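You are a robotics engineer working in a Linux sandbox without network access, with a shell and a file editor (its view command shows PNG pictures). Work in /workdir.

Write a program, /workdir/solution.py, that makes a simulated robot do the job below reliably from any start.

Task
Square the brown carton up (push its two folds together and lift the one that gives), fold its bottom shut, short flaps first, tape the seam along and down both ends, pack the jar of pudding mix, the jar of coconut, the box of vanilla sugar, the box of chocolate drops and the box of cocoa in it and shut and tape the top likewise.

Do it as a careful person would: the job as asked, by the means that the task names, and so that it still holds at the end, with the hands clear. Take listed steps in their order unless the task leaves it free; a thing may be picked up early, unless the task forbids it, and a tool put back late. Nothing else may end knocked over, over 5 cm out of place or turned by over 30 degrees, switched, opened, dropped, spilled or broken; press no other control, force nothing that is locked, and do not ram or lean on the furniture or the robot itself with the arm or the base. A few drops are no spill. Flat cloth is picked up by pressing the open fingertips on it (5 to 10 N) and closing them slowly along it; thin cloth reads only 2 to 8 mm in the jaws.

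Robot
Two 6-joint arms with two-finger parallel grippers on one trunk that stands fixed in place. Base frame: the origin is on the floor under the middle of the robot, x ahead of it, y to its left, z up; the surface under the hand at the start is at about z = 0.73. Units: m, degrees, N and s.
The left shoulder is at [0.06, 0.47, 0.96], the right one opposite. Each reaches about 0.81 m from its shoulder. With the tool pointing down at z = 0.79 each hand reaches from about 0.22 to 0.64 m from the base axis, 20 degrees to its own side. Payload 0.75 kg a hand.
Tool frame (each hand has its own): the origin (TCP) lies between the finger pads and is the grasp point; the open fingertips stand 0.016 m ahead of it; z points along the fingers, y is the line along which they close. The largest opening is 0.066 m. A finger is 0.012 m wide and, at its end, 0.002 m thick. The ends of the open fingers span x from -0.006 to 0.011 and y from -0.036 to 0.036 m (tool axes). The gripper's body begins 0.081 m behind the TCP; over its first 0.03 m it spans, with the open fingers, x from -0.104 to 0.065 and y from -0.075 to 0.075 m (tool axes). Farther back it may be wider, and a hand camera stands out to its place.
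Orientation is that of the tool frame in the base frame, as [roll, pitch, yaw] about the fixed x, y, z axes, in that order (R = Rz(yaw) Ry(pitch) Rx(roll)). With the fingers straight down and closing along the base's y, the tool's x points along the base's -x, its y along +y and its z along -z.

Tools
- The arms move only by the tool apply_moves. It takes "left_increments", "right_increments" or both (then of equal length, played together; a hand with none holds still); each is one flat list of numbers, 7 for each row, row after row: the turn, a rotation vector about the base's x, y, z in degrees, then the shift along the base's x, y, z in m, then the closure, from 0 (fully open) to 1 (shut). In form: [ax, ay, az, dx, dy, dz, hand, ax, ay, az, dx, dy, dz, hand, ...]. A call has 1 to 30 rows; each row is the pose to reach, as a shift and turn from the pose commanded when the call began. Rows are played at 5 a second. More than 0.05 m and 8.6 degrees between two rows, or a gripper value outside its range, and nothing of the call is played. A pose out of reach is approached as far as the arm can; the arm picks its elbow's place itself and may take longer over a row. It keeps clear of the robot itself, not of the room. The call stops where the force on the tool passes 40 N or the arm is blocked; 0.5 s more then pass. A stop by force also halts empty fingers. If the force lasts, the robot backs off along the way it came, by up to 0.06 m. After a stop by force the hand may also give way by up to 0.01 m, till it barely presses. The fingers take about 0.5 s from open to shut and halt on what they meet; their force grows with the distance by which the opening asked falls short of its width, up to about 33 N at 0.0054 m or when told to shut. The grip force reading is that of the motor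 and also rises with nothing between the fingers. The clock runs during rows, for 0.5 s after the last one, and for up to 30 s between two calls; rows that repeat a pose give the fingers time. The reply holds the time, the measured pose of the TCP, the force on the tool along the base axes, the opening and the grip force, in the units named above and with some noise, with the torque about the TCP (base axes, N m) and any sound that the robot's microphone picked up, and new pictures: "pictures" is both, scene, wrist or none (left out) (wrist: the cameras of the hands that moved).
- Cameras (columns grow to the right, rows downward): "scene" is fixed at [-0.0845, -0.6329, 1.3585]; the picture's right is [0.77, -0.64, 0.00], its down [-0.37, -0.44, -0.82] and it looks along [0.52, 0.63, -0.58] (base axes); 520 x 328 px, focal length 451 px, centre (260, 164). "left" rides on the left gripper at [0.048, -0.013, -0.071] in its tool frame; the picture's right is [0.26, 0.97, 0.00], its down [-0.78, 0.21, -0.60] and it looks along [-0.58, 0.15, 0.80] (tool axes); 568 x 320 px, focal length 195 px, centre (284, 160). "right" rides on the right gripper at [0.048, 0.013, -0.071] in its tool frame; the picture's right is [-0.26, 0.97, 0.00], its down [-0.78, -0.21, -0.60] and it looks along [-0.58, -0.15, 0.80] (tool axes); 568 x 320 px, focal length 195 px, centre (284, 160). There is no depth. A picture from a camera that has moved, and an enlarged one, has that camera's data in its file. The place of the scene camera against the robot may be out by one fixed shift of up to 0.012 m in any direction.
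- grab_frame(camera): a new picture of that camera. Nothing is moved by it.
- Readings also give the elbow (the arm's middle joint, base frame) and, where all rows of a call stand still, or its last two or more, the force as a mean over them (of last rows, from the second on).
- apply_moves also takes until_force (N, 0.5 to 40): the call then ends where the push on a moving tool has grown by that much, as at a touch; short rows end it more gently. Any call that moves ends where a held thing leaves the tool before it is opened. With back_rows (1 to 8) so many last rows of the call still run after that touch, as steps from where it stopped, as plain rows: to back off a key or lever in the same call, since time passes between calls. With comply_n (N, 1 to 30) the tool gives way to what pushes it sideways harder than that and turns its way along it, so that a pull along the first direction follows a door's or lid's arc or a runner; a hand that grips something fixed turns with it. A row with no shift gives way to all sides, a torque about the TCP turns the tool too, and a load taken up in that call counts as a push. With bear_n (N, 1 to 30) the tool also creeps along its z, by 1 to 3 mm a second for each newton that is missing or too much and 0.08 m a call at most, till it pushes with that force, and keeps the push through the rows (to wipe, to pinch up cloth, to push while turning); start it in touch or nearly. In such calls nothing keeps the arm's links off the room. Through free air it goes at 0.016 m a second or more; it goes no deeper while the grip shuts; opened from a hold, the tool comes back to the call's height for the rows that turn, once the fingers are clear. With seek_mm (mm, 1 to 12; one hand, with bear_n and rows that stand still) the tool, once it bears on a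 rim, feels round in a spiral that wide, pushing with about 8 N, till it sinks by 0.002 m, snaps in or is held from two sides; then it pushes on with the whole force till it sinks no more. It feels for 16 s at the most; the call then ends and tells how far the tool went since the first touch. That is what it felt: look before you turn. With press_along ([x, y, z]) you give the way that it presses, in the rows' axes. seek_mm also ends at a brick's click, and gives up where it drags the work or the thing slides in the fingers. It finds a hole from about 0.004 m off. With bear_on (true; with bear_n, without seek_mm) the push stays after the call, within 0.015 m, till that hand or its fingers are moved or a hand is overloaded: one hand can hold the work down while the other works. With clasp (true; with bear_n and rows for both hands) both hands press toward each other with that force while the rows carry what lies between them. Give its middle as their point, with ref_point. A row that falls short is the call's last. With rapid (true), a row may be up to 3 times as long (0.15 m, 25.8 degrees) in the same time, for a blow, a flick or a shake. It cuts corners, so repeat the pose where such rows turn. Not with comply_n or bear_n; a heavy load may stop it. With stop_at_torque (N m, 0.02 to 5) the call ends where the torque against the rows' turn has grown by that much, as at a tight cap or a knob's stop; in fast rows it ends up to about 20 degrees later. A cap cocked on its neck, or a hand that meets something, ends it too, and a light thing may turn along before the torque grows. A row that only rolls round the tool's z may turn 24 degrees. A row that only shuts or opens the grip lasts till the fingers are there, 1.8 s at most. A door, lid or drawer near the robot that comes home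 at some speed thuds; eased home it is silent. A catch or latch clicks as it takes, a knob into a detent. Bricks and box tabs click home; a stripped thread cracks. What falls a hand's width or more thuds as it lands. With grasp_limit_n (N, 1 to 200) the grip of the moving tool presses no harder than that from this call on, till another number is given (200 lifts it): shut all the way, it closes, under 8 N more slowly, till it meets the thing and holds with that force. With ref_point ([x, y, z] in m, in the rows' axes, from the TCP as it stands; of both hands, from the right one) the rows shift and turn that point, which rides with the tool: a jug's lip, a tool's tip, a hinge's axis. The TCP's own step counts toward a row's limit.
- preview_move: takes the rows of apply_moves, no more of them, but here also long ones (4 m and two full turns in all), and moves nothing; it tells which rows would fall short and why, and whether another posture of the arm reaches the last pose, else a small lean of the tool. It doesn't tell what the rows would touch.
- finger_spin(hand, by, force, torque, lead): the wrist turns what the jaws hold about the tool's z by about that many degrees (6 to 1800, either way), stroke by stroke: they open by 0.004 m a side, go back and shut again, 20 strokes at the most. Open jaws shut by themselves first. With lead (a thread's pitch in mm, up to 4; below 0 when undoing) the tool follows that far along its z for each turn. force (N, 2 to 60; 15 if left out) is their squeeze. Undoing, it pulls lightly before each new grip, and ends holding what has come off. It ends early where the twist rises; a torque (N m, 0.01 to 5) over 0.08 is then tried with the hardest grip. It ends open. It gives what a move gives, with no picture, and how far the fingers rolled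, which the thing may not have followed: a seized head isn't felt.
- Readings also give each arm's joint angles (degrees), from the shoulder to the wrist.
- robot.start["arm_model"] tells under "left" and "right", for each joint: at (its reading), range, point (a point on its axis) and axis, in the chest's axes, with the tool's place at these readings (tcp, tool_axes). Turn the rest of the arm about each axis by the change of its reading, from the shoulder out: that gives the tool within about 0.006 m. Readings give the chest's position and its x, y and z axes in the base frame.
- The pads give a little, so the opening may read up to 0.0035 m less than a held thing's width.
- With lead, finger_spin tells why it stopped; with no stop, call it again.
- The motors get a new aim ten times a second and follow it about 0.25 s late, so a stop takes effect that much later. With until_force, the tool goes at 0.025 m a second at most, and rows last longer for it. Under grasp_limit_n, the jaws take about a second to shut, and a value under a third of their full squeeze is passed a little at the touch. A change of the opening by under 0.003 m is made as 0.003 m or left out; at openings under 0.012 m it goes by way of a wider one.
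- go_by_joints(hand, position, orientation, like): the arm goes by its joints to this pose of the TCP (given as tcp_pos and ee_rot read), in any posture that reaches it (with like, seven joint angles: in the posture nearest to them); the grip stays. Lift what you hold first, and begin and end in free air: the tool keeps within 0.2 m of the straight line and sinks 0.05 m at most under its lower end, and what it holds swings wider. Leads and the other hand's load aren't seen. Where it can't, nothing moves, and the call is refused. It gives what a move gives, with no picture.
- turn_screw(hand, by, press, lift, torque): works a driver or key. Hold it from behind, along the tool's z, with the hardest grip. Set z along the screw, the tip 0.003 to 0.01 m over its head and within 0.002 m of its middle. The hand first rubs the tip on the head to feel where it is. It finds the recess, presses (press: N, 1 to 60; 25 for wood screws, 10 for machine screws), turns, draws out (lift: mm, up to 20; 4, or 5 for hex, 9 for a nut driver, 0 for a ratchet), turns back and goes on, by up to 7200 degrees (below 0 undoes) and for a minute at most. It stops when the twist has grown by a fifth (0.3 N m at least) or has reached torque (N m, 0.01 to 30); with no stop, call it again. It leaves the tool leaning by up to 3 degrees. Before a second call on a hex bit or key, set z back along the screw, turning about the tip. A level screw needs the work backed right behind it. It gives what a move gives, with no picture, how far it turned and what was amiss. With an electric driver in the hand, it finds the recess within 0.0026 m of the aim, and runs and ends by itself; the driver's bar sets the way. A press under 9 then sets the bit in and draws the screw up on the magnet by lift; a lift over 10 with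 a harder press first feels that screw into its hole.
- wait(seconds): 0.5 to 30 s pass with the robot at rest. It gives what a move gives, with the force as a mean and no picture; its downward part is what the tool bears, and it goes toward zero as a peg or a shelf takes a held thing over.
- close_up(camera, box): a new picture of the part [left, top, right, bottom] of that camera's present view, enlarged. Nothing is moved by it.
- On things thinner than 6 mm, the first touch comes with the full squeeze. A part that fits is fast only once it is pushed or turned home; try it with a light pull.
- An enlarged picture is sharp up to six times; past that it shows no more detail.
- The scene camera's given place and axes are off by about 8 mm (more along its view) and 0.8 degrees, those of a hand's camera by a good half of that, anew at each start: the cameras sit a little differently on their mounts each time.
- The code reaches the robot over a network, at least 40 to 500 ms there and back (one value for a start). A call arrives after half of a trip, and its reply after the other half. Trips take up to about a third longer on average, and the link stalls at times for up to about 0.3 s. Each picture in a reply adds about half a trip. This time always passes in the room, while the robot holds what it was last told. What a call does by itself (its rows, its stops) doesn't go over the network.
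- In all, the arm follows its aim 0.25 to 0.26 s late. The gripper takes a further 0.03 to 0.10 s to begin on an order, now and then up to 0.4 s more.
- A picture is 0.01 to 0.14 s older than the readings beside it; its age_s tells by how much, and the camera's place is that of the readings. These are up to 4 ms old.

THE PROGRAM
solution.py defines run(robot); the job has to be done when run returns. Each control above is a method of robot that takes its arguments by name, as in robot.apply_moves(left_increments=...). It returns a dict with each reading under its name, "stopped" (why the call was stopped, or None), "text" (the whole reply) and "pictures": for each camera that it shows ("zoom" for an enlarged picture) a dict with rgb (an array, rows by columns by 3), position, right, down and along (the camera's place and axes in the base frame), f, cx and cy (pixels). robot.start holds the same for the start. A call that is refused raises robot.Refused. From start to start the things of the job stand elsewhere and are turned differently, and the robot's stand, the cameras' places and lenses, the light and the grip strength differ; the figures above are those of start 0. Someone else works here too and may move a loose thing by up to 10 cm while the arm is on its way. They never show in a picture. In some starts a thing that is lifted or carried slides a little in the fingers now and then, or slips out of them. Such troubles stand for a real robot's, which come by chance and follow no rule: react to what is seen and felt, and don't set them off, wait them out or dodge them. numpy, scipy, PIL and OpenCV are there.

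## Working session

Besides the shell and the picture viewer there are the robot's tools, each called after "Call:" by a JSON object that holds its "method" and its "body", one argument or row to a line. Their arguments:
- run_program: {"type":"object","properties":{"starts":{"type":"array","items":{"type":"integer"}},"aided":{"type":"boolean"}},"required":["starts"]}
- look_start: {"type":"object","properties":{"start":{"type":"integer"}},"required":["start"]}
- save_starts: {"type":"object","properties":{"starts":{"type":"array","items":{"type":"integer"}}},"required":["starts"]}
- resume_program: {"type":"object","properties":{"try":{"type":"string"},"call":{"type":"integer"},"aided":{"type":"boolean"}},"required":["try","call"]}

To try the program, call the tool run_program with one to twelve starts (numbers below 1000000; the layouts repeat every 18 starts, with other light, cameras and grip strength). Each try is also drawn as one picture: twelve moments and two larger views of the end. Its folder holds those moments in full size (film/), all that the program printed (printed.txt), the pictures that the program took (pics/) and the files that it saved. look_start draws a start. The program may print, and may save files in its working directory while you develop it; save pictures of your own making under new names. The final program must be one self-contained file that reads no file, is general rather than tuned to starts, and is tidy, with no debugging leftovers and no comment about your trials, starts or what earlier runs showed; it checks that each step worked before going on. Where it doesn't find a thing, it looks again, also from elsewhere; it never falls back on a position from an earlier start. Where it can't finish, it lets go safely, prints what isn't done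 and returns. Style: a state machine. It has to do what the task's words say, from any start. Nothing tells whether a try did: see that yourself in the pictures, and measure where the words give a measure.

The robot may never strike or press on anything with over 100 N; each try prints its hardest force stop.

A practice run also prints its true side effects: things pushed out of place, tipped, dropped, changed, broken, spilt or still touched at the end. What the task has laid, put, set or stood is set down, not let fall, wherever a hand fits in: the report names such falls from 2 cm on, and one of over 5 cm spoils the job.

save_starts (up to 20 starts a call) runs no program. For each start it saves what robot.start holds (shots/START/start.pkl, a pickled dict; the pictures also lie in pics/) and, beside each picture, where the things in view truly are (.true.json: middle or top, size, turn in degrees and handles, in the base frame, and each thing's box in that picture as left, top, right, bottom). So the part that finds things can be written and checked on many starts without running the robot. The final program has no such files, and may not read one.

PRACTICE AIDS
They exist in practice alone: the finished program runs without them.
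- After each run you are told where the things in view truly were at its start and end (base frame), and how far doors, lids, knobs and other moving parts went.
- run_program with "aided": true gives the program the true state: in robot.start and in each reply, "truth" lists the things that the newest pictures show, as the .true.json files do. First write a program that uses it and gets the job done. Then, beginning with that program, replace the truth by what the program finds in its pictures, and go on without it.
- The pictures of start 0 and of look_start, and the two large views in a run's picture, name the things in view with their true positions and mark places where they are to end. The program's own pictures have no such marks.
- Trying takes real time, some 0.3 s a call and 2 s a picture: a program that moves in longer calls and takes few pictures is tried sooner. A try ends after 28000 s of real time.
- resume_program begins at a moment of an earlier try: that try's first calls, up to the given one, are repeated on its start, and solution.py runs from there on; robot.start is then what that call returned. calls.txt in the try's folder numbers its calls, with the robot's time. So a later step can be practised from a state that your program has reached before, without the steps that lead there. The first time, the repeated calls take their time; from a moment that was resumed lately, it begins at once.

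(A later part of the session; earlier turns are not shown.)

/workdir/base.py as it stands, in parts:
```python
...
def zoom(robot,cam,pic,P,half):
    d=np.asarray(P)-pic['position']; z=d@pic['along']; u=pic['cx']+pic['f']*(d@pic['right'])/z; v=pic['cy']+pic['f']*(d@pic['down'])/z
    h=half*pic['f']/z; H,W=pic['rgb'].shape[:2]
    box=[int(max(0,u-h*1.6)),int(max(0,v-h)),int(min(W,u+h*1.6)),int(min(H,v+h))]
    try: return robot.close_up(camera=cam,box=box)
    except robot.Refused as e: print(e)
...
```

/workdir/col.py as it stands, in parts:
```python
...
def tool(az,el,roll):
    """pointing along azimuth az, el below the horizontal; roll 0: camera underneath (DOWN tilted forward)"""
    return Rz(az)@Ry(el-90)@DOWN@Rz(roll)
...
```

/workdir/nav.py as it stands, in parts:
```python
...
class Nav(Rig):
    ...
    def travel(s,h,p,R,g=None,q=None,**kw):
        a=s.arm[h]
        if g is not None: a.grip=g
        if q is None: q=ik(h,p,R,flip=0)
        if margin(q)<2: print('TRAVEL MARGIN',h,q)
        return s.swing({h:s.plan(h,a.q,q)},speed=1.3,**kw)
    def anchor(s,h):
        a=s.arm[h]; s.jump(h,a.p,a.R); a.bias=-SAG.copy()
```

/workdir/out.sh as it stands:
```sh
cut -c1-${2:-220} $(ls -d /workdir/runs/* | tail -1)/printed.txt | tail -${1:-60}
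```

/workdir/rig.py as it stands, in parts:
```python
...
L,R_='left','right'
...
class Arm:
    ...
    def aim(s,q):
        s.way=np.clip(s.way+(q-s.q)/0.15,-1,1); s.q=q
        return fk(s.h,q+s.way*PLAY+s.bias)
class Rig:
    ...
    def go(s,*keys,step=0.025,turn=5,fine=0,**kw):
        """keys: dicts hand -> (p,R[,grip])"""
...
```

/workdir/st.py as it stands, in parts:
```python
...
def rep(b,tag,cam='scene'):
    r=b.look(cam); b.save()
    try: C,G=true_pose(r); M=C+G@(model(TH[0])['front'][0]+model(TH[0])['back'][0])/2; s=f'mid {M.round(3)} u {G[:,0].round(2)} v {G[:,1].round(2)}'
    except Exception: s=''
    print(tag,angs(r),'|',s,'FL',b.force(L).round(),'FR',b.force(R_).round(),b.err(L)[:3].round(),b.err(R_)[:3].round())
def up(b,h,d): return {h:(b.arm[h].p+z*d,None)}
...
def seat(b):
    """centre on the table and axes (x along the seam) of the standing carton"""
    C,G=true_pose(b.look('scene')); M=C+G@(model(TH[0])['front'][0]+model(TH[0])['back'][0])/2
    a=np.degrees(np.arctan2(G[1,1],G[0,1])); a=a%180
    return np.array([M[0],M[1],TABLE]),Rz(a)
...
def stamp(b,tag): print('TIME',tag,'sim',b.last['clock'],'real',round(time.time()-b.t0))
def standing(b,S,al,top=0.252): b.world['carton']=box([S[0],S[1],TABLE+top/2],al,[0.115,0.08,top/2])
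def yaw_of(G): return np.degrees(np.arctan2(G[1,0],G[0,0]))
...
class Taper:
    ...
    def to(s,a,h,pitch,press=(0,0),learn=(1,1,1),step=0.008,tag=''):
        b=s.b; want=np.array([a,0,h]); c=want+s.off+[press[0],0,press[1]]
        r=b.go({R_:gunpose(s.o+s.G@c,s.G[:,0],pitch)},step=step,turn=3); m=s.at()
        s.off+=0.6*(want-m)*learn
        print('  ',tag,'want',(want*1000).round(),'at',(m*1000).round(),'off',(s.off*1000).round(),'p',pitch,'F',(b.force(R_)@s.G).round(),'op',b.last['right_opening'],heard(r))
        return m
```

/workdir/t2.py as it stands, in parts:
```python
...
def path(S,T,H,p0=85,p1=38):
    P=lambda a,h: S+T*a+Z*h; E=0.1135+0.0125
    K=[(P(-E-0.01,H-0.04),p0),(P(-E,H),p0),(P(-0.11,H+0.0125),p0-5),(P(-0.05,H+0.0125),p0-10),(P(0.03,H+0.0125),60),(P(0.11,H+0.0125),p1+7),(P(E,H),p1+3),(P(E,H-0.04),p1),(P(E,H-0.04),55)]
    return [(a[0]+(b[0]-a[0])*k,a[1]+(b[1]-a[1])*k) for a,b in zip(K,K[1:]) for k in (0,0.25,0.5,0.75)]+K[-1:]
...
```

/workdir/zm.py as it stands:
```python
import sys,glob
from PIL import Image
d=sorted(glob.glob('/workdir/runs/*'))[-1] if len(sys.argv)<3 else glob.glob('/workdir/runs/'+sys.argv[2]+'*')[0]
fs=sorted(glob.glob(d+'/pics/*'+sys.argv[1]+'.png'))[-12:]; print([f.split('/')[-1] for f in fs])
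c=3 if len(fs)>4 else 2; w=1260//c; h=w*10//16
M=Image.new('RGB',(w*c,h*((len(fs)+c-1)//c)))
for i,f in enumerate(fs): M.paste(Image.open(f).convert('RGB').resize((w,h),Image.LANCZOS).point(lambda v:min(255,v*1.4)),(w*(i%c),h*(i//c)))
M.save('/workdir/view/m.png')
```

Call:
{"method": "resume_program", "body": {
  "try": "runs/058_start15",
  "call": 186,
  "aided": true
}}

```text
start 15: the program ran to its end; ended at 505 s after 74 calls; force stops 0; side effects: tape gun is still touched; picture: runs/062_start15/film.png
truly, at the start (base frame, m): jar of pudding mix middle [0.342, 0.039, 0.763], turned -177.0 degrees; brown carton inside top [0.366, -0.17, 0.808], turned -85.0 degrees; jar of coconut middle [0.458, 0.146, 0.763], turned 45.0 degrees; box of vanilla sugar middle [0.339, 0.197, 0.748], turned 158.0 degrees; box of chocolate drops middle [0.631, 0.171, 0.749], turned 46.0 degrees; box of cocoa middle [0.504, 0.269, 0.761], turned -164.0 degrees; brown carton left wall middle [0.407, -0.131, 0.738], turned to 2.0 degrees (shut 90.0, open 0.0); brown carton left bottom flap middle [0.322, -0.139, 0.738], turned to 0.0 degrees (shut 90.0, open 0.0); brown carton front bottom flap middle [0.322, -0.174, 0.732], turned to 0.0 degrees (shut 90.0, open 0.0); brown carton left top flap middle [0.491, -0.123, 0.738], turned to 0.0 degrees (shut 90.0, open 0.0); brown carton front top flap middle [0.499, -0.158, 0.732], turned to 0.0 degrees (shut 90.0, open 0.0); brown carton back wall middle [0.423, -0.315, 0.741], turned to 178.0 degrees (shut 90.0, open 0.0); brown carton back bottom flap middle [0.335, -0.323, 0.741], turned to 0.0 degrees (shut 90.0, open 0.0); brown carton back top flap middle [0.512, -0.307, 0.741], turned to 0.0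 degrees (shut 90.0, open 0.0); carton leaflet middle [0.797, -0.151, 0.863], turned -103.0 degrees
truly, at the end (base frame, m): brown carton middle [0.384, -0.196, 0.856], turned -32.0 degrees; jar of pudding mix middle [0.342, 0.056, 0.763], turned -175.0 degrees; brown carton inside top [0.424, -0.131, 0.901], turned -32.0 degrees; jar of coconut middle [0.46, 0.172, 0.763], turned 51.0 degrees; box of vanilla sugar middle [0.339, 0.197, 0.748], turned 158.0 degrees; box of chocolate drops middle [0.631, 0.171, 0.749], turned 46.0 degrees; box of cocoa middle [0.504, 0.269, 0.761], turned -164.0 degrees; brown carton back bottom flap middle [0.445, -0.098, 0.907], turned to 90.3 degrees (shut 90.0, open 0.0); red tape gun middle [0.24, -0.008, 1.104], turned -36.0 degrees; brown carton back wall middle [0.465, -0.065, 0.856], turned to 90.1 degrees (shut 90.0, open 0.0); brown carton right bottom flap middle [0.487, -0.169, 0.903], turned to 90.0 degrees (shut 90.0, open 0.0); brown carton front bottom flap middle [0.404, -0.163, 0.907], turned to 89.9 degrees (shut 90.0, open 0.0); brown carton left bottom flap middle [0.362, -0.092, 0.903], turned to 90.0 degrees (shut 90.0, open 0.0); brown carton right wall middle [0.52, -0.189, 0.856], turned to 89.9 degrees (shut 90.0, open 0.0); brown carton left wall middle [0.33, -0.071, 0.856], turned to 89.9 degrees (shut 90.0, open 0.0); brown carton back top flap middle [0.465, -0.065, 0.768], turned to 0.2 degrees (shut 90.0, open 0.0)
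truly, parts that move: brown carton left wall turns from 90 (shut) to 0 (open) degrees: 2 at the start, 2 to 89.9 on the way, 89.9 at the end; brown carton left bottom flap turns from 90 (shut) to 0 (open) degrees: 0 at the start, 0 to 90 on the way, 90 at the end; brown carton front bottom flap turns from 90 (shut) to 0 (open) degrees: 0 at the start, 0 to 90.3 on the way, 89.9 at the end; brown carton left top flap turns from 90 (shut) to 0 (open) degrees: 0 at the start, 0 to 0 on the way, -0 at the end; brown carton front top flap turns from 90 (shut) to 0 (open) degrees: 0 at the start, 0 to 0 on the way, 0 at the end; brown carton back wall turns from 90 (shut) to 0 (open) degrees: 178 at the start, 90.1 to 178 on the way, 90.1 at the end; brown carton back bottom flap turns from 90 (shut) to 0 (open) degrees: 0 at the start, 0 to 90.3 on the way, 90.3 at the end; brown carton back top flap turns from 90 (shut) to 0 (open) degrees: 0 at the start, 0 to 0.9 on the way, 0.2 at the end
at [51.  2. 16.] off [ 1. -4. 11.] p 50 F [-4.  6. -1.] op 0.022  rip
   top want [63.  0. 16.] at [65.  1. 17.] off [ 0. -4. 11.] p 47 F [-6. 12. -6.] op 0.022 
   top want [77.  0. 17.] at [77. -2. 17.] off [ 0. -3. 11.] p 43 F [-8. 12. -6.] op 0.022 
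   top want [89.  0. 17.] at [90. -2. 17.] off [-0. -2. 11.] p 40 F [-6.  8. -2.] op 0.022 
end bB=90.3 fB=90.1 lB=90.0 rB=90.0 w=89.9 | mid [ 0.425 -0.13   0.856] u [ 0.  0. -1.] v [-0.85  0.53  0.  ] FL [ 8. -6. 18.] FR [ 1. -9. -2.] [-1. -5. 16.] [-0. -1. -2.]
      gun [-1.  5. -3.] -34.0 89 model tilt 89.9
   far want [96.  0. 17.] at [95. -0. 17.] off [ 0. -2. 11.] p 40 F [-10.  13.  -6.] op 0.022 
   far want [101.   0.  17.] at [101.  -0.  17.] off [ 0. -2. 11.] p 40 F [-8. 13. -5.] op 0.022 
   far want [107.   0.  17.] at [107.   1.  17.] off [ 0. -2. 11.] p 40 F [-8. 12. -5.] op 0.022 
   far want [113.   0.  17.] at [114.  -0.  16.] off [-0. -2. 11.] p 40 F [-9. 12. -5.] op 0.022 
   far want [120.   0.  17.] at [123.   2.  10.] off [-1. -3. 11.] p 40 F [-10.  14.  -8.] op 0.022 
   down want [123.   0.  -0.] at [124.  -1.   0.] off [ 0. -3. 11.] p 40 F [ 3. -0.  2.] op 0.022 
   down want [124.   0. -10.] at [124.  -0. -10.] off [ 0. -3. 11.] p 40 F [ 2. -1.  2.] op 0.022 
   down want [124.   0. -20.] at [124.   0. -19.] off [ 0. -3. 10.] p 40 F [ 3. -1.  1.] op 0.022 
   down want [124.   0. -29.] at [123.  -0. -28.] off [ 0. -3. 10.] p 40 F [4. 0. 1.] op 0.022 
   down want [123.   0. -38.] at [124.  -0. -38.] off [ 0. -2. 10.] p 40 F [ 3. -0.  2.] op 0.022 
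   down want [124.   0. -48.] at [123.  -0. -49.] off [ 0. -2. 10.] p 40 F [ 2. -0.  1.] op 0.022 
down bB=90.3 fB=89.9 lB=90.0 rB=90.0 w=89.9 | mid [ 0.425 -0.13   0.856] u [ 0.  0. -1.] v [-0.85  0.53  0.  ] FL [ 2. -2. 17.] FR [-1.  1.  1.] [-2. -5. 16.] [-3.  1. -7.]
      gun [ 0.  5. -5.] -34.0 89 model tilt 89.9
   cut want [123.   0. -49.] at [124.   1. -53.] off [ 0. -3. 12.] p 48 F [  9. -16.  -5.] op 0.022  snap
   cut want [124.   0. -53.] at [129.   1. -52.] off [ 0. -4. 12.] p 56 F [  9. -16.  -2.] op 0.022 
    want [170.   0. -50.] at [176.   1. -45.] off [-3. -4.  9.] p 50 F [-9. 13. -7.] op 0.022 
    want [170.   0.  60.] at [172.  -1.  58.] off [-4. -3. 10.] p 50 F [ -6.  10. -11.] op 0.022 
off bB=90.3 fB=89.9 lB=90.0 rB=90.0 w=89.9 | mid [ 0.425 -0.13   0.856] u [ 0.  0. -1.] v [-0.85  0.53  0.  ] FL [-23.  22.  -3.] FR [  0. -13. -12.] [ -5.   3. -16.] [-2.  3. -8.]
      gun [ 1.  4. -4.] -36.0 88 model tilt 88.8
```

```bash
cd /workdir; sh out.sh 100 150; python zm.py zoom
```

```text
TIME 0 sim 404.4 real 0
    want [-145.    0.   40.] at [-146.    4.   32.] off [ 1. -3.  5.] p 80 F [ 12.  18. -14.] op 0.022 
    want [-120.    0.   40.] at [-119.    1.   28.] off [ 0. -3. 12.] p 80 F [-15. -21.   7.] op 0.022 
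    want [-90.   0.  40.] at [-92.  -2.  37.] off [ 2. -2. 14.] p 80 F [ -9. -15.  -0.] op 0.022 
dry bB=90.3 bT=0.9 fB=90.3 lB=90.0 rB=90.0 w=89.8 | mid [ 0.427 -0.129  0.856] u [ 0. -0. -1.] v [-0.86  0.51 -0.  ] FL [ 0. -2. 14.] FR [15.  8. -0.]
      gun [ 1.  4. -2.] -50.0 87 model tilt 88.3
    want [-60.   0.  40.] at [-57.   1.  41.] off [ 0. -3. 13.] p 80 F [-11. -20.   6.] op 0.022 
    want [-145.    0.   40.] at [-142.   -0.   47.] off [-2. -3.  9.] p 80 F [ 14.  18. -17.] op 0.022 
    want [-145.    0.  -55.] at [-142.    2.  -63.] off [-3. -4. 14.] p 80 F [-11. -17.  -1.] op 0.022 
    want [-140.    0.  -55.] at [-139.    3.  -59.] off [-4. -5. 16.] p 80 F [ -2.  -1. -12.] op 0.022 
    want [-135.    0.  -53.] at [-134.    1.  -55.] off [-4. -6. 17.] p 80 F [ -2.  -1. -11.] op 0.022 
   seek want [-134.    0.  -50.] at [-129.   -1.  -49.] off [-4. -6. 17.] p 80 F [-12. -18.  -2.] op 0.022 
   seek want [-129.    0.  -50.] at [-127.    2.  -50.] off [-4. -7. 17.] p 80 F [-15. -18.   1.] op 0.022 
   seek want [-127.    0.  -50.] at [-127.    2.  -50.] off [-4. -8. 17.] p 80 F [-12. -14.  -3.] op 0.022 
   wall want [-127.    0.  -40.] at [-127.   -0.  -39.] off [-4. -8. 16.] p 80 F [  2.   7. -12.] op 0.022 
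   wall want [-127.    0.  -29.] at [-127.   -1.  -27.] off [-4. -7. 15.] p 80 F [  4.  10. -12.] op 0.022 
   wall want [-127.    0.  -17.] at [-127.   -1.  -17.] off [-4. -6. 15.] p 80 F [  5.  11. -13.] op 0.022 
   wall want [-127.    0.   -7.] at [-126.   -1.   -3.] off [-4. -6. 12.] p 80 F [  8.  12. -13.] op 0.022 
   wall want [-126.    0.    1.] at [-126.    0.    1.] off [-4. -6. 13.] p 80 F [  6.  12. -11.] op 0.022 
   wall want [-126.    0.    5.] at [-124.   -0.    7.] off [-4. -6. 11.] p 80 F [  8.  15. -13.] op 0.022 
   wall want [-124.    0.   11.] at [-121.   -1.   12.] off [-4. -6. 11.] p 80 F [  5.   9. -10.] op 0.022 
up bB=90.3 bT=0.9 fB=90.3 lB=90.0 rB=90.0 w=89.8 | mid [ 0.427 -0.129  0.856] u [ 0. -0. -1.] v [-0.86  0.51 -0.  ] FL [ 0.  1. 12.] FR [ -9.  -5. -10
      gun [-0.  4. -2.] -49.0 87 model tilt 88.5
   edge want [-115.    0.   14.] at [-119.   -1.    9.] off [-4. -5. 11.] p 80 F [-13. -19.   6.] op 0.022 
   top want [-107.    0.    9.] at [-119.   -1.    9.] off [ 3. -5. 11.] p 80 F [-13. -17.   8.] op 0.022  rip
   top want [-107.    0.    9.] at [-117.    0.    9.] off [ 9. -5. 11.] p 80 F [-14. -17.   7.] op 0.022 
   top want [-105.    0.    9.] at [-111.    1.   10.] off [12. -5. 11.] p 80 F [-13. -16.   7.] op 0.022 
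   top want [-99.   0.  10.] at [-104.    2.   10.] off [15. -6. 11.] p 80 F [-15. -16.   8.] op 0.0224 
   top want [-92.   0.  10.] at [-98.   1.   9.] off [19. -7. 11.] p 80 F [-15. -15.   6.] op 0.0231 
   top want [-86.   0.   9.] at [-96.   3.   9.] off [25. -8. 11.] p 80 F [-16. -16.   6.] op 0.0231 
   top want [-84.   0.   9.] at [-68.  -8.  15.] off [16. -4. 11.] p 80 F [ -7. -14.   8.] op 0.0234  rip
   top want [-56.   0.  15.] at [-44.  -5.  15.] off [ 9. -1. 11.] p 80 F [ -8. -14.   4.] op 0.022  rip
   top want [-32.   0.  15.] at [-26.   2.  15.] off [ 5. -2. 11.] p 80 F [ -7. -16.   7.] op 0.022  rip
mid bB=90.3 bT=0.9 fB=90.3 lB=90.0 rB=90.0 w=89.9 | mid [ 0.425 -0.13   0.856] u [ 0.  0. -1.] v [-0.85  0.53  0.  ] FL [-1.  0. 13.] FR [14. 10.  7.]
      gun [-0.  4. -2.] -43.0 88 model tilt 89.5
   top want [-14.   0.  15.] at [-10.  -0.  15.] off [ 3. -2. 11.] p 72 F [ -4. -17.   6.] op 0.022  rip
   top want [ 2.  0. 15.] at [ 2.  1. 16.] off [ 3. -3. 11.] p 67 F [ -2. -17.   5.] op 0.022 
   top want [14.  0. 16.] at [16.  0. 16.] off [ 1. -3. 11.] p 63 F [ -2. -12.   3.] op 0.022 
   top want [28.  0. 16.] at [29. -0. 16.] off [ 0. -3. 11.] p 58 F [-3.  3.  1.] op 0.022 
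rehold bB=90.3 fB=90.1 lB=90.0 rB=90.0 w=89.9 | mid [ 0.425 -0.13   0.856] u [-0.  0. -1.] v [-0.85  0.53  0.  ] FL [ 16. -16.  19.] FR [ 1. -2.  2.] 
      gun [ 0.  5. -3.] -35.0 88 model tilt 89.4
   top want [41.  0. 16.] at [41. -0. 16.] off [ 0. -3. 11.] p 54 F [-1. -1.  2.] op 0.022 
   top want [53.  0. 16.] at [51.  2. 16.] off [ 1. -4. 11.] p 50 F [-4.  6. -1.] op 0.022  rip
   top want [63.  0. 16.] at [65.  1. 17.] off [ 0. -4. 11.] p 47 F [-6. 12. -6.] op 0.022 
   top want [77.  0. 17.] at [77. -2. 17.] off [ 0. -3. 11.] p 43 F [-8. 12. -6.] op 0.022 
   top want [89.  0. 17.] at [90. -2. 17.] off [-0. -2. 11.] p 40 F [-6.  8. -2.] op 0.022 
end bB=90.3 fB=90.1 lB=90.0 rB=90.0 w=89.9 | mid [ 0.425 -0.13   0.856] u [ 0.  0. -1.] v [-0.85  0.53  0.  ] FL [ 8. -6. 18.] FR [ 1. -9. -2.] [-1. -
      gun [-1.  5. -3.] -34.0 89 model tilt 89.9
   far want [96.  0. 17.] at [95. -0. 17.] off [ 0. -2. 11.] p 40 F [-10.  13.  -6.] op 0.022 
   far want [101.   0.  17.] at [101.  -0.  17.] off [ 0. -2. 11.] p 40 F [-8. 13. -5.] op 0.022 
   far want [107.   0.  17.] at [107.   1.  17.] off [ 0. -2. 11.] p 40 F [-8. 12. -5.] op 0.022 
   far want [113.   0.  17.] at [114.  -0.  16.] off [-0. -2. 11.] p 40 F [-9. 12. -5.] op 0.022 
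   far want [120.   0.  17.] at [123.   2.  10.] off [-1. -3. 11.] p 40 F [-10.  14.  -8.] op 0.022 
   down want [123.   0.  -0.] at [124.  -1.   0.] off [ 0. -3. 11.] p 40 F [ 3. -0.  2.] op 0.022 
   down want [124.   0. -10.] at [124.  -0. -10.] off [ 0. -3. 11.] p 40 F [ 2. -1.  2.] op 0.022 
   down want [124.   0. -20.] at [124.   0. -19.] off [ 0. -3. 10.] p 40 F [ 3. -1.  1.] op 0.022 
   down want [124.   0. -29.] at [123.  -0. -28.] off [ 0. -3. 10.] p 40 F [4. 0. 1.] op 0.022 
   down want [123.   0. -38.] at [124.  -0. -38.] off [ 0. -2. 10.] p 40 F [ 3. -0.  2.] op 0.022 
   down want [124.   0. -48.] at [123.  -0. -49.] off [ 0. -2. 10.] p 40 F [ 2. -0.  1.] op 0.022 
down bB=90.3 fB=89.9 lB=90.0 rB=90.0 w=89.9 | mid [ 0.425 -0.13   0.856] u [ 0.  0. -1.] v [-0.85  0.53  0.  ] FL [ 2. -2. 17.] FR [-1.  1.  1.] [-2. 
      gun [ 0.  5. -5.] -34.0 89 model tilt 89.9
   cut want [123.   0. -49.] at [124.   1. -53.] off [ 0. -3. 12.] p 48 F [  9. -16.  -5.] op 0.022  snap
   cut want [124.   0. -53.] at [129.   1. -52.] off [ 0. -4. 12.] p 56 F [  9. -16.  -2.] op 0.022 
    want [170.   0. -50.] at [176.   1. -45.] off [-3. -4.  9.] p 50 F [-9. 13. -7.] op 0.022 
    want [170.   0.  60.] at [172.  -1.  58.] off [-4. -3. 10.] p 50 F [ -6.  10. -11.] op 0.022 
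off bB=90.3 fB=89.9 lB=90.0 rB=90.0 w=89.9 | mid [ 0.425 -0.13   0.856] u [ 0.  0. -1.] v [-0.85  0.53  0.  ] FL [-23.  22.  -3.] FR [  0. -13. -12.] 
      gun [ 1.  4. -4.] -36.0 88 model tilt 88.8
['238_zoom.png', '257_zoom.png', '269_zoom.png', '279_zoom.png', '286_zoom.png', '299_zoom.png', '306_zoom.png']
```

View /workdir/view/m.png

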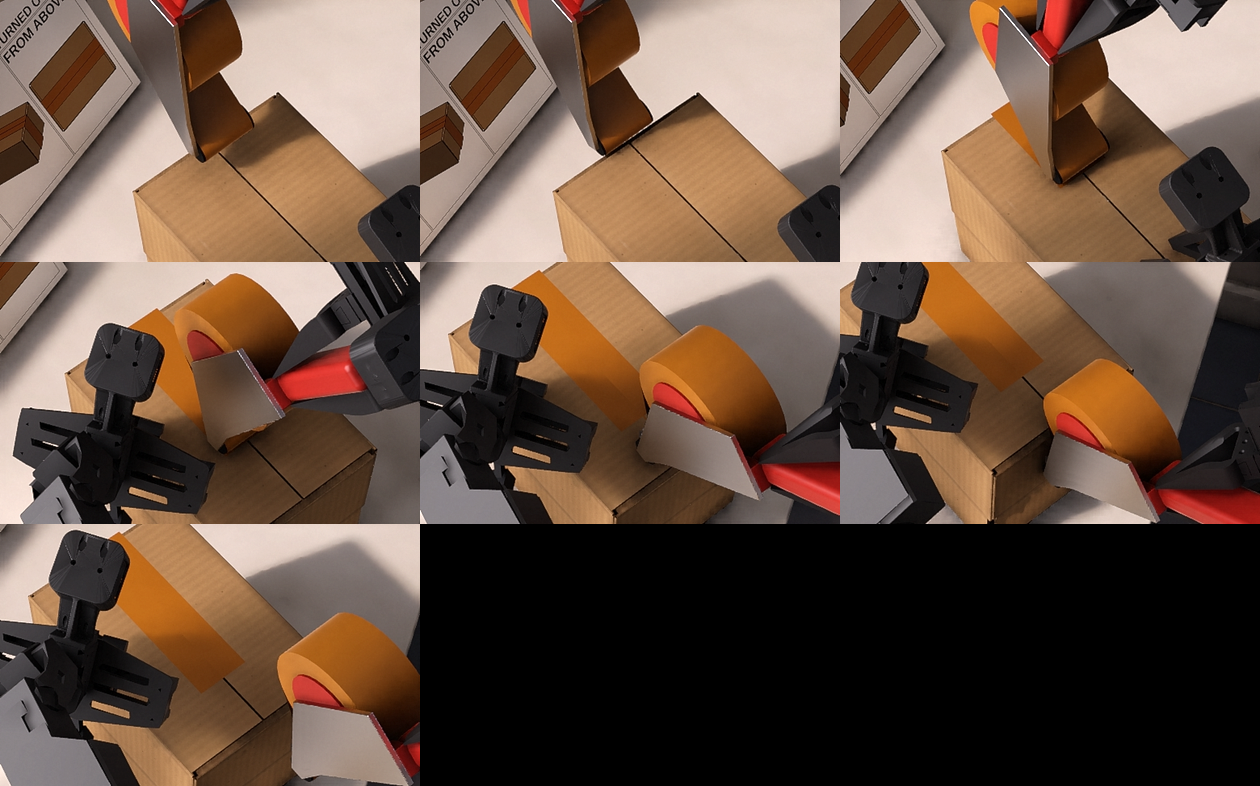

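```bash
cd /workdir
cat > solution.py <<'E'
import sys,time; sys.path.insert(0,'/workdir')
from st import *
def run(robot):
    b=Nav(robot); stamp(b,0); b.gun=True; b.arm[R_].grip=1
    S,G=seat(b); al=yaw_of(G); standing(b,S,al,0.18); T,n,_=G.T; H=0.178; E=0.126
    b.anchor(R_); t=Taper(b,S,al,H,-0.007); t.off=np.array([-0.002,-0.005,0.013])
    def see(tag,P):
        rep(b,tag); zoom(robot,'scene',b.pics['scene'],P,0.11)
    b.go({L:(b.arm[L].p-T*0.04+z*0.004,None)},{L:(b.arm[L].p-T*0.04-z*0.006,None)},step=0.008)
    t.to(-0.14,-0.052,78); m=t.to(-0.135,-0.052,78)
    for i in range(8):
        m0=m; m=t.to(m[0],-0.05,78,(0.008,0),(0,1,1),tag='seek')
        if m[0]-m0[0]<0.001 and i: break
    a0=m[0]; m=t.to(a0,-0.05,78,(0.016,0),(0,1,1),tag='press')
    while m[2]<0.025:
        m=t.to(a0,m[2]+(0.012 if m[2]<-0.015 else 0.004),78,(0.016,0),(0,1,1),tag='wall')
        if m[2]<-0.004: a1=m[0]
        elif m[0]>a1+0.007: break
    see('up',S+z*H-T*0.1)
    m=t.to(m[0]+0.01,m[2],78,(0.006,-0.003),(0,1,0),tag='edge')
    pit=lambda a: round(np.interp(a,[-0.07,0.09],[78,32])); pr=lambda a: (0.003,-np.interp(pit(a),[32,78],[0.017,0.009]))
    def top(end):
        nonlocal m
        while m[0]<end: a=m[0]+0.02; m=t.to(a,m[2],pit(a),pr(a),(0.5,1,0),tag='top')
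    top(-0.075); see('mid',S+z*H-T*0.05)
    b.go(up(b,L,0.04),{L:(b.arm[L].p+z*0.05+T*0.07-n*0.06,None)},step=0.012)
    RL=tool(al+120,45,0); P=lambda h: tip(S-n*0.052-T*0.02+z*(H+h),RL)
    top(0.02)
    b.travel(L,*P(0.04)); b.go({L:P(0.01)},{L:P(-0.018)},step=0.008); see('rehold',S+z*H)
    top(0.085); h0=m[2]; see('end',S+z*H+T*0.05)
    while m[2]>h0-0.005 and m[0]<0.16: m=t.to(m[0]+0.006,h0,32,(0,-0.017),(0.3,1,0),tag='far')
    t.off[0]=0
    m=t.to(m[0],m[2]-0.003,32,(-0.006,-0.004),(0,1,0),tag='round')
    while m[2]>h0-0.06: m=t.to(m[0],m[2]-0.012,32,(-0.015,0),(0,1,1),tag='down')
    see('down',S+z*H+T*0.1)
    for p in (40,48): m=t.to(m[0],m[2],p,(-0.006,0),(0,1,1),tag='cut')
    t.to(0.17,-0.05,50,step=0.015); t.to(0.17,0.1,50,step=0.02); b.go(up(b,L,0.04)); see('off',S+z*H+T*0.05)
    pickle.dump(b.log,open('log.pkl','wb'))
    b.travel(L,[0.35,0.2,1.05],DOWN); see('clear',S+z*H+T*0.05)
    b.travel(R_,*aim(R_,S-T*0.11+z*(H-0.03),al-50,35,0.25)); rep(b,'view',R_)
E
```

```text
(no output)
```

Call:
{"method": "resume_program", "body": {
  "try": "runs/058_start15",
  "call": 186,
  "aided": true
}}

```text
start 15: the program ran to its end; ended at 496 s after 61 calls; force stops 0; side effects: tape gun is still touched; tape gun does not stay where it was left; picture: runs/063_start15/film.png
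truly, at the start (base frame, m): jar of pudding mix middle [0.342, 0.039, 0.763], turned -177.0 degrees; brown carton inside top [0.366, -0.17, 0.808], turned -85.0 degrees; jar of coconut middle [0.458, 0.146, 0.763], turned 45.0 degrees; box of vanilla sugar middle [0.339, 0.197, 0.748], turned 158.0 degrees; box of chocolate drops middle [0.631, 0.171, 0.749], turned 46.0 degrees; box of cocoa middle [0.504, 0.269, 0.761], turned -164.0 degrees; brown carton left wall middle [0.407, -0.131, 0.738], turned to 2.0 degrees (shut 90.0, open 0.0); brown carton left bottom flap middle [0.322, -0.139, 0.738], turned to 0.0 degrees (shut 90.0, open 0.0); brown carton front bottom flap middle [0.322, -0.174, 0.732], turned to 0.0 degrees (shut 90.0, open 0.0); brown carton left top flap middle [0.491, -0.123, 0.738], turned to 0.0 degrees (shut 90.0, open 0.0); brown carton front top flap middle [0.499, -0.158, 0.732], turned to 0.0 degrees (shut 90.0, open 0.0); brown carton back wall middle [0.423, -0.315, 0.741], turned to 178.0 degrees (shut 90.0, open 0.0); brown carton back bottom flap middle [0.335, -0.323, 0.741], turned to 0.0 degrees (shut 90.0, open 0.0); brown carton back top flap middle [0.512, -0.307, 0.741], turned to 0.0 degrees (shut 90.0, open 0.0); carton leaflet middle [0.797, -0.151, 0.863], turned -103.0 degrees
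truly, at the end (base frame, m): brown carton middle [0.388, -0.192, 0.856], turned -30.0 degrees; jar of pudding mix middle [0.342, 0.056, 0.763], turned -175.0 degrees; brown carton inside top [0.426, -0.125, 0.901], turned -30.0 degrees; jar of coconut middle [0.46, 0.172, 0.763], turned 51.0 degrees; box of vanilla sugar middle [0.339, 0.197, 0.748], turned 158.0 degrees; box of chocolate drops middle [0.631, 0.171, 0.749], turned 46.0 degrees; box of cocoa middle [0.504, 0.269, 0.761], turned -164.0 degrees; red tape gun middle [0.569, -0.313, 0.936], turned 180.0 degrees; brown carton right bottom flap middle [0.491, -0.162, 0.903], turned to 90.0 degrees (shut 90.0, open 0.0); brown carton right wall middle [0.524, -0.181, 0.856], turned to 89.8 degrees (shut 90.0, open 0.0); brown carton front bottom flap middle [0.407, -0.159, 0.907], turned to 89.7 degrees (shut 90.0, open 0.0); brown carton back bottom flap middle [0.446, -0.092, 0.907], turned to 90.3 degrees (shut 90.0, open 0.0); brown carton back wall middle [0.465, -0.059, 0.856], turned to 90.2 degrees (shut 90.0, open 0.0); brown carton front top flap middle [0.389, -0.191, 0.768], turned to 1.2 degrees (shut 90.0, open 0.0); brown carton left bottom flap middle [0.363, -0.089, 0.903], turned to 90.0 degrees (shut 90.0, open 0.0); brown carton left wall middle [0.329, -0.07, 0.856], turned to 89.8 degrees (shut 90.0, open 0.0)
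truly, parts that move: brown carton left wall turns from 90 (shut) to 0 (open) degrees: 2 at the start, 2 to 89.8 on the way, 89.8 at the end; brown carton left bottom flap turns from 90 (shut) to 0 (open) degrees: 0 at the start, 0 to 90 on the way, 90 at the end; brown carton front bottom flap turns from 90 (shut) to 0 (open) degrees: 0 at the start, 0 to 90.3 on the way, 89.7 at the end; brown carton left top flap turns from 90 (shut) to 0 (open) degrees: 0 at the start, 0 to 0 on the way, -0 at the end; brown carton front top flap turns from 90 (shut) to 0 (open) degrees: 0 at the start, 0 to 1.2 on the way, 1.2 at the end; brown carton back wall turns from 90 (shut) to 0 (open) degrees: 178 at the start, 90.2 to 178 on the way, 90.2 at the end; brown carton back bottom flap turns from 90 (shut) to 0 (open) degrees: 0 at the start, 0 to 90.3 on the way, 90.3 at the end; brown carton back top flap turns from 90 (shut) to 0 (open) degrees: 0 at the start, 0 to 0.9 on the way, 0.4 at the end
nt [56.  0. 11.] at [59. -3. 10.] off [ 2. -0. 10.] p 42 F [-6. 11. -2.] op 0.0224  rip
   top want [79.  0. 10.] at [79.  1.  9.] off [ 2. -1. 10.] p 35 F [-8. 12.  0.] op 0.0224  rip
   top want [99.  0.  9.] at [100.   1.   8.] off [ 2. -2. 10.] p 32 F [-9. 11. -0.] op 0.0224  rip
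end bB=90.2 fB=89.8 lB=89.9 rB=89.9 w=89.8 | mid [ 0.427 -0.13   0.856] u [-0.  0. -1.] v [-0.86  0.51  0.  ] FL [ 9. -9. 20.] FR [  2. -14.  -0.] [-1. -5. 18.] [-0. -2.  4.]
   far want [106.   0.   8.] at [104.  -0.   8.] off [ 2. -1. 10.] p 32 F [-9. 11.  1.] op 0.0224  rip
   far want [110.   0.   8.] at [109.   0.   7.] off [ 2. -1. 10.] p 32 F [-10.  11.  -0.] op 0.0227 
   far want [115.   0.   8.] at [114.  -0.   7.] off [ 2. -1. 10.] p 32 F [-10.  12.   0.] op 0.0227 
   far want [120.   0.   8.] at [120.  -1.   6.] off [ 2. -1. 10.] p 32 F [-9. 11.  0.] op 0.0227 
   far want [126.   0.   8.] at [133.   3.  -7.] off [ 1. -2. 10.] p 32 F [-9. 11. -5.] op 0.0217 
   round want [133.   0. -10.] at [132.   2. -15.] off [ 0. -4. 10.] p 32 F [2. 0. 2.] op 0.0217 
   down want [132.   0. -27.] at [125.   1. -29.] off [ 0. -4. 11.] p 32 F [ 4. -1.  2.] op 0.0217 
   down want [125.   0. -41.] at [120.  -1. -41.] off [ 0. -4. 11.] p 32 F [ 6. -0.  1.] op 0.022 
   down want [120.   0. -53.] at [118.  -1. -54.] off [ 0. -3. 11.] p 32 F [ 6. -0.  2.] op 0.0224 
down bB=90.2 fB=89.8 lB=89.9 rB=89.9 w=89.8 | mid [ 0.427 -0.13   0.856] u [-0.  0. -1.] v [-0.86  0.51  0.  ] FL [ 4. -2. 18.] FR [-5.  3.  2.] [-1. -5. 18.] [-8.  1. -6.]
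   cut want [118.   0. -54.] at [116.   5. -58.] off [ 0. -6. 14.] p 40 F [ 11. -16.  -6.] op 0.0224 
   cut want [116.   0. -58.] at [122.  -2. -56.] off [ 0. -5. 13.] p 48 F [ 12. -14.  -3.] op 0.0224 
    want [170.   0. -50.] at [173.   1. -46.] off [-2. -5. 10.] p 50 F [-9. 13. -6.] op 0.0224 
    want [170.   0. 100.] at [174.  -3. 101.] off [-4. -3.  9.] p 50 F [ -9.  16. -15.] op 0.0224  snap
off bB=90.3 bT=0.3 fB=89.7 lB=90.0 rB=90.0 w=89.8 | mid [ 0.427 -0.13   0.856] u [-0. -0. -1.] v [-0.86  0.51  0.  ] FL [-14.  12.  -5.] FR [  0. -19. -14.] [ -5.   5. -19.] [-3.  2. -8.]
clear bB=90.3 bT=0.4 fB=89.7 lB=90.0 rB=90.0 w=89.8 | mid [ 0.427 -0.125  0.856] u [-0.  0. -1.] v [-0.87  0.5   0.  ] FL [ 12. -11.   3.] FR [ -0. -13. -12.] [ -1.   4. -14.] [-3.  2. -7.]
view bB=90.3 fB=89.7 fT=1.2 lB=90.0 rB=90.0 w=89.8 | mid [ 0.427 -0.125  0.856] u [-0.  0. -1.] v [-0.87  0.5   0.  ] FL [ 9. -8.  1.] FR [ 1. -0.  2.] [ -2.   7. -14.] [-1. -4. -8.]
```

```bash
cd /workdir; sh out.sh 100 150; python zm.py '[zr][oi][og][mh]*'
```

```text
TIME 0 sim 404.4 real 0
    want [-140.    0.  -52.] at [-139.    2.  -55.] off [-2. -6. 15.] p 78 F [ -3.  -3. -11.] op 0.022 
    want [-135.    0.  -52.] at [-137.   -3.  -49.] off [-1. -5. 13.] p 78 F [-13. -18.   1.] op 0.022 
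   seek want [-137.    0.  -50.] at [-127.    2.  -53.] off [-1. -6. 15.] p 78 F [-13. -17.  -1.] op 0.022 
   seek want [-127.    0.  -50.] at [-127.    3.  -51.] off [-1. -8. 16.] p 78 F [-16. -18.   0.] op 0.022 
   press want [-127.    0.  -50.] at [-123.    3.  -50.] off [-1. -9. 16.] p 78 F [-16. -18.  -0.] op 0.022 
   wall want [-127.    0.  -38.] at [-122.    2.  -36.] off [ -1. -10.  14.] p 78 F [ -0.   8. -12.] op 0.022 
   wall want [-127.    0.  -24.] at [-122.   -0.  -20.] off [ -1. -10.  12.] p 78 F [  3.  14. -12.] op 0.022 
   wall want [-127.    0.   -8.] at [-122.   -0.   -6.] off [ -1. -10.  11.] p 78 F [  3.  14. -12.] op 0.022 
   wall want [-127.    0.   -2.] at [-122.   -1.   -0.] off [ -1. -10.  10.] p 78 F [  5.  15. -11.] op 0.022 
   wall want [-127.    0.    4.] at [-119.   -2.    6.] off [-1. -9.  9.] p 78 F [  6.  14. -11.] op 0.022 
   wall want [-127.    0.   10.] at [-116.   -2.    8.] off [-1. -8.  9.] p 78 F [  3.   8. -10.] op 0.022 
   wall want [-127.    0.   12.] at [-113.   -1.   12.] off [-1. -7. 10.] p 78 F [  4.   8. -12.] op 0.022 
up bB=90.3 fB=90.0 lB=90.0 rB=90.0 w=89.8 | mid [ 0.427 -0.129  0.856] u [-0. -0. -1.] v [-0.86  0.51  0.  ] FL [-2.  1. 14.] FR [ -7.  -5. -12.] [3. 
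   edge want [-103.    0.   12.] at [-111.   -0.   12.] off [-1. -7. 10.] p 78 F [-14. -18.   6.] op 0.022  rip
   top want [-91.   0.  12.] at [-106.   -0.   11.] off [ 3. -7. 10.] p 78 F [-15. -16.   7.] op 0.0224 
   top want [-86.   0.  11.] at [-98.   1.   9.] off [ 7. -7. 10.] p 78 F [-15. -17.   7.] op 0.0231 
   top want [-78.   0.   9.] at [-97.   1.   9.] off [13. -8. 10.] p 78 F [-16. -17.   6.] op 0.0231 
   top want [-77.   0.   9.] at [-71.  -7.  14.] off [11. -4. 10.] p 78 F [ -7. -15.   9.] op 0.0234  rip
mid bB=90.3 fB=90.0 lB=90.0 rB=90.0 w=89.8 | mid [ 0.427 -0.129  0.856] u [-0.  0. -1.] v [-0.86  0.51  0.  ] FL [-0.  0. 15.] FR [14. 10.  9.] [3. 0.
   top want [-51.   0.  14.] at [-40.  -3.  14.] off [ 8. -2. 10.] p 72 F [ -6. -16.   8.] op 0.0224  rip
   top want [-20.   0.  14.] at [-10.  -2.  13.] off [ 5. -1. 10.] p 64 F [ -3. -16.   3.] op 0.0224  rip
   top want [10.  0. 13.] at [14.  2. 12.] off [ 3. -2. 10.] p 55 F [-2.  1.  3.] op 0.0224  rip, rip
   top want [34.  0. 12.] at [36. -0. 11.] off [ 3. -2. 10.] p 48 F [-3.  2.  3.] op 0.0224  rip
TIGHT left -0.006 0.024
rehold bB=90.1 fB=89.7 lB=89.8 rB=89.8 w=89.8 | mid [ 0.427 -0.13   0.856] u [-0.  0. -1.] v [-0.86  0.51  0.  ] FL [ 17. -16.  20.] FR [ 1. -4.  3.] 
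   top want [56.  0. 11.] at [59. -3. 10.] off [ 2. -0. 10.] p 42 F [-6. 11. -2.] op 0.0224  rip
   top want [79.  0. 10.] at [79.  1.  9.] off [ 2. -1. 10.] p 35 F [-8. 12.  0.] op 0.0224  rip
   top want [99.  0.  9.] at [100.   1.   8.] off [ 2. -2. 10.] p 32 F [-9. 11. -0.] op 0.0224  rip
end bB=90.2 fB=89.8 lB=89.9 rB=89.9 w=89.8 | mid [ 0.427 -0.13   0.856] u [-0.  0. -1.] v [-0.86  0.51  0.  ] FL [ 9. -9. 20.] FR [  2. -14.  -0.] [-1
   far want [106.   0.   8.] at [104.  -0.   8.] off [ 2. -1. 10.] p 32 F [-9. 11.  1.] op 0.0224  rip
   far want [110.   0.   8.] at [109.   0.   7.] off [ 2. -1. 10.] p 32 F [-10.  11.  -0.] op 0.0227 
   far want [115.   0.   8.] at [114.  -0.   7.] off [ 2. -1. 10.] p 32 F [-10.  12.   0.] op 0.0227 
   far want [120.   0.   8.] at [120.  -1.   6.] off [ 2. -1. 10.] p 32 F [-9. 11.  0.] op 0.0227 
   far want [126.   0.   8.] at [133.   3.  -7.] off [ 1. -2. 10.] p 32 F [-9. 11. -5.] op 0.0217 
   round want [133.   0. -10.] at [132.   2. -15.] off [ 0. -4. 10.] p 32 F [2. 0. 2.] op 0.0217 
   down want [132.   0. -27.] at [125.   1. -29.] off [ 0. -4. 11.] p 32 F [ 4. -1.  2.] op 0.0217 
   down want [125.   0. -41.] at [120.  -1. -41.] off [ 0. -4. 11.] p 32 F [ 6. -0.  1.] op 0.022 
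   down want [120.   0. -53.] at [118.  -1. -54.] off [ 0. -3. 11.] p 32 F [ 6. -0.  2.] op 0.0224 
down bB=90.2 fB=89.8 lB=89.9 rB=89.9 w=89.8 | mid [ 0.427 -0.13   0.856] u [-0.  0. -1.] v [-0.86  0.51  0.  ] FL [ 4. -2. 18.] FR [-5.  3.  2.] [-1. 
   cut want [118.   0. -54.] at [116.   5. -58.] off [ 0. -6. 14.] p 40 F [ 11. -16.  -6.] op 0.0224 
   cut want [116.   0. -58.] at [122.  -2. -56.] off [ 0. -5. 13.] p 48 F [ 12. -14.  -3.] op 0.0224 
    want [170.   0. -50.] at [173.   1. -46.] off [-2. -5. 10.] p 50 F [-9. 13. -6.] op 0.0224 
    want [170.   0. 100.] at [174.  -3. 101.] off [-4. -3.  9.] p 50 F [ -9.  16. -15.] op 0.0224  snap
off bB=90.3 bT=0.3 fB=89.7 lB=90.0 rB=90.0 w=89.8 | mid [ 0.427 -0.13   0.856] u [-0. -0. -1.] v [-0.86  0.51  0.  ] FL [-14.  12.  -5.] FR [  0. -19.
clear bB=90.3 bT=0.4 fB=89.7 lB=90.0 rB=90.0 w=89.8 | mid [ 0.427 -0.125  0.856] u [-0.  0. -1.] v [-0.87  0.5   0.  ] FL [ 12. -11.   3.] FR [ -0. -1
view bB=90.3 fB=89.7 fT=1.2 lB=90.0 rB=90.0 w=89.8 | mid [ 0.427 -0.125  0.856] u [-0.  0. -1.] v [-0.87  0.5   0.  ] FL [ 9. -8.  1.] FR [ 1. -0.  2.
['248_zoom.png', '255_zoom.png', '264_zoom.png', '269_zoom.png', '280_zoom.png', '287_zoom.png', '290_zoom.png', '292_right.png']
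```

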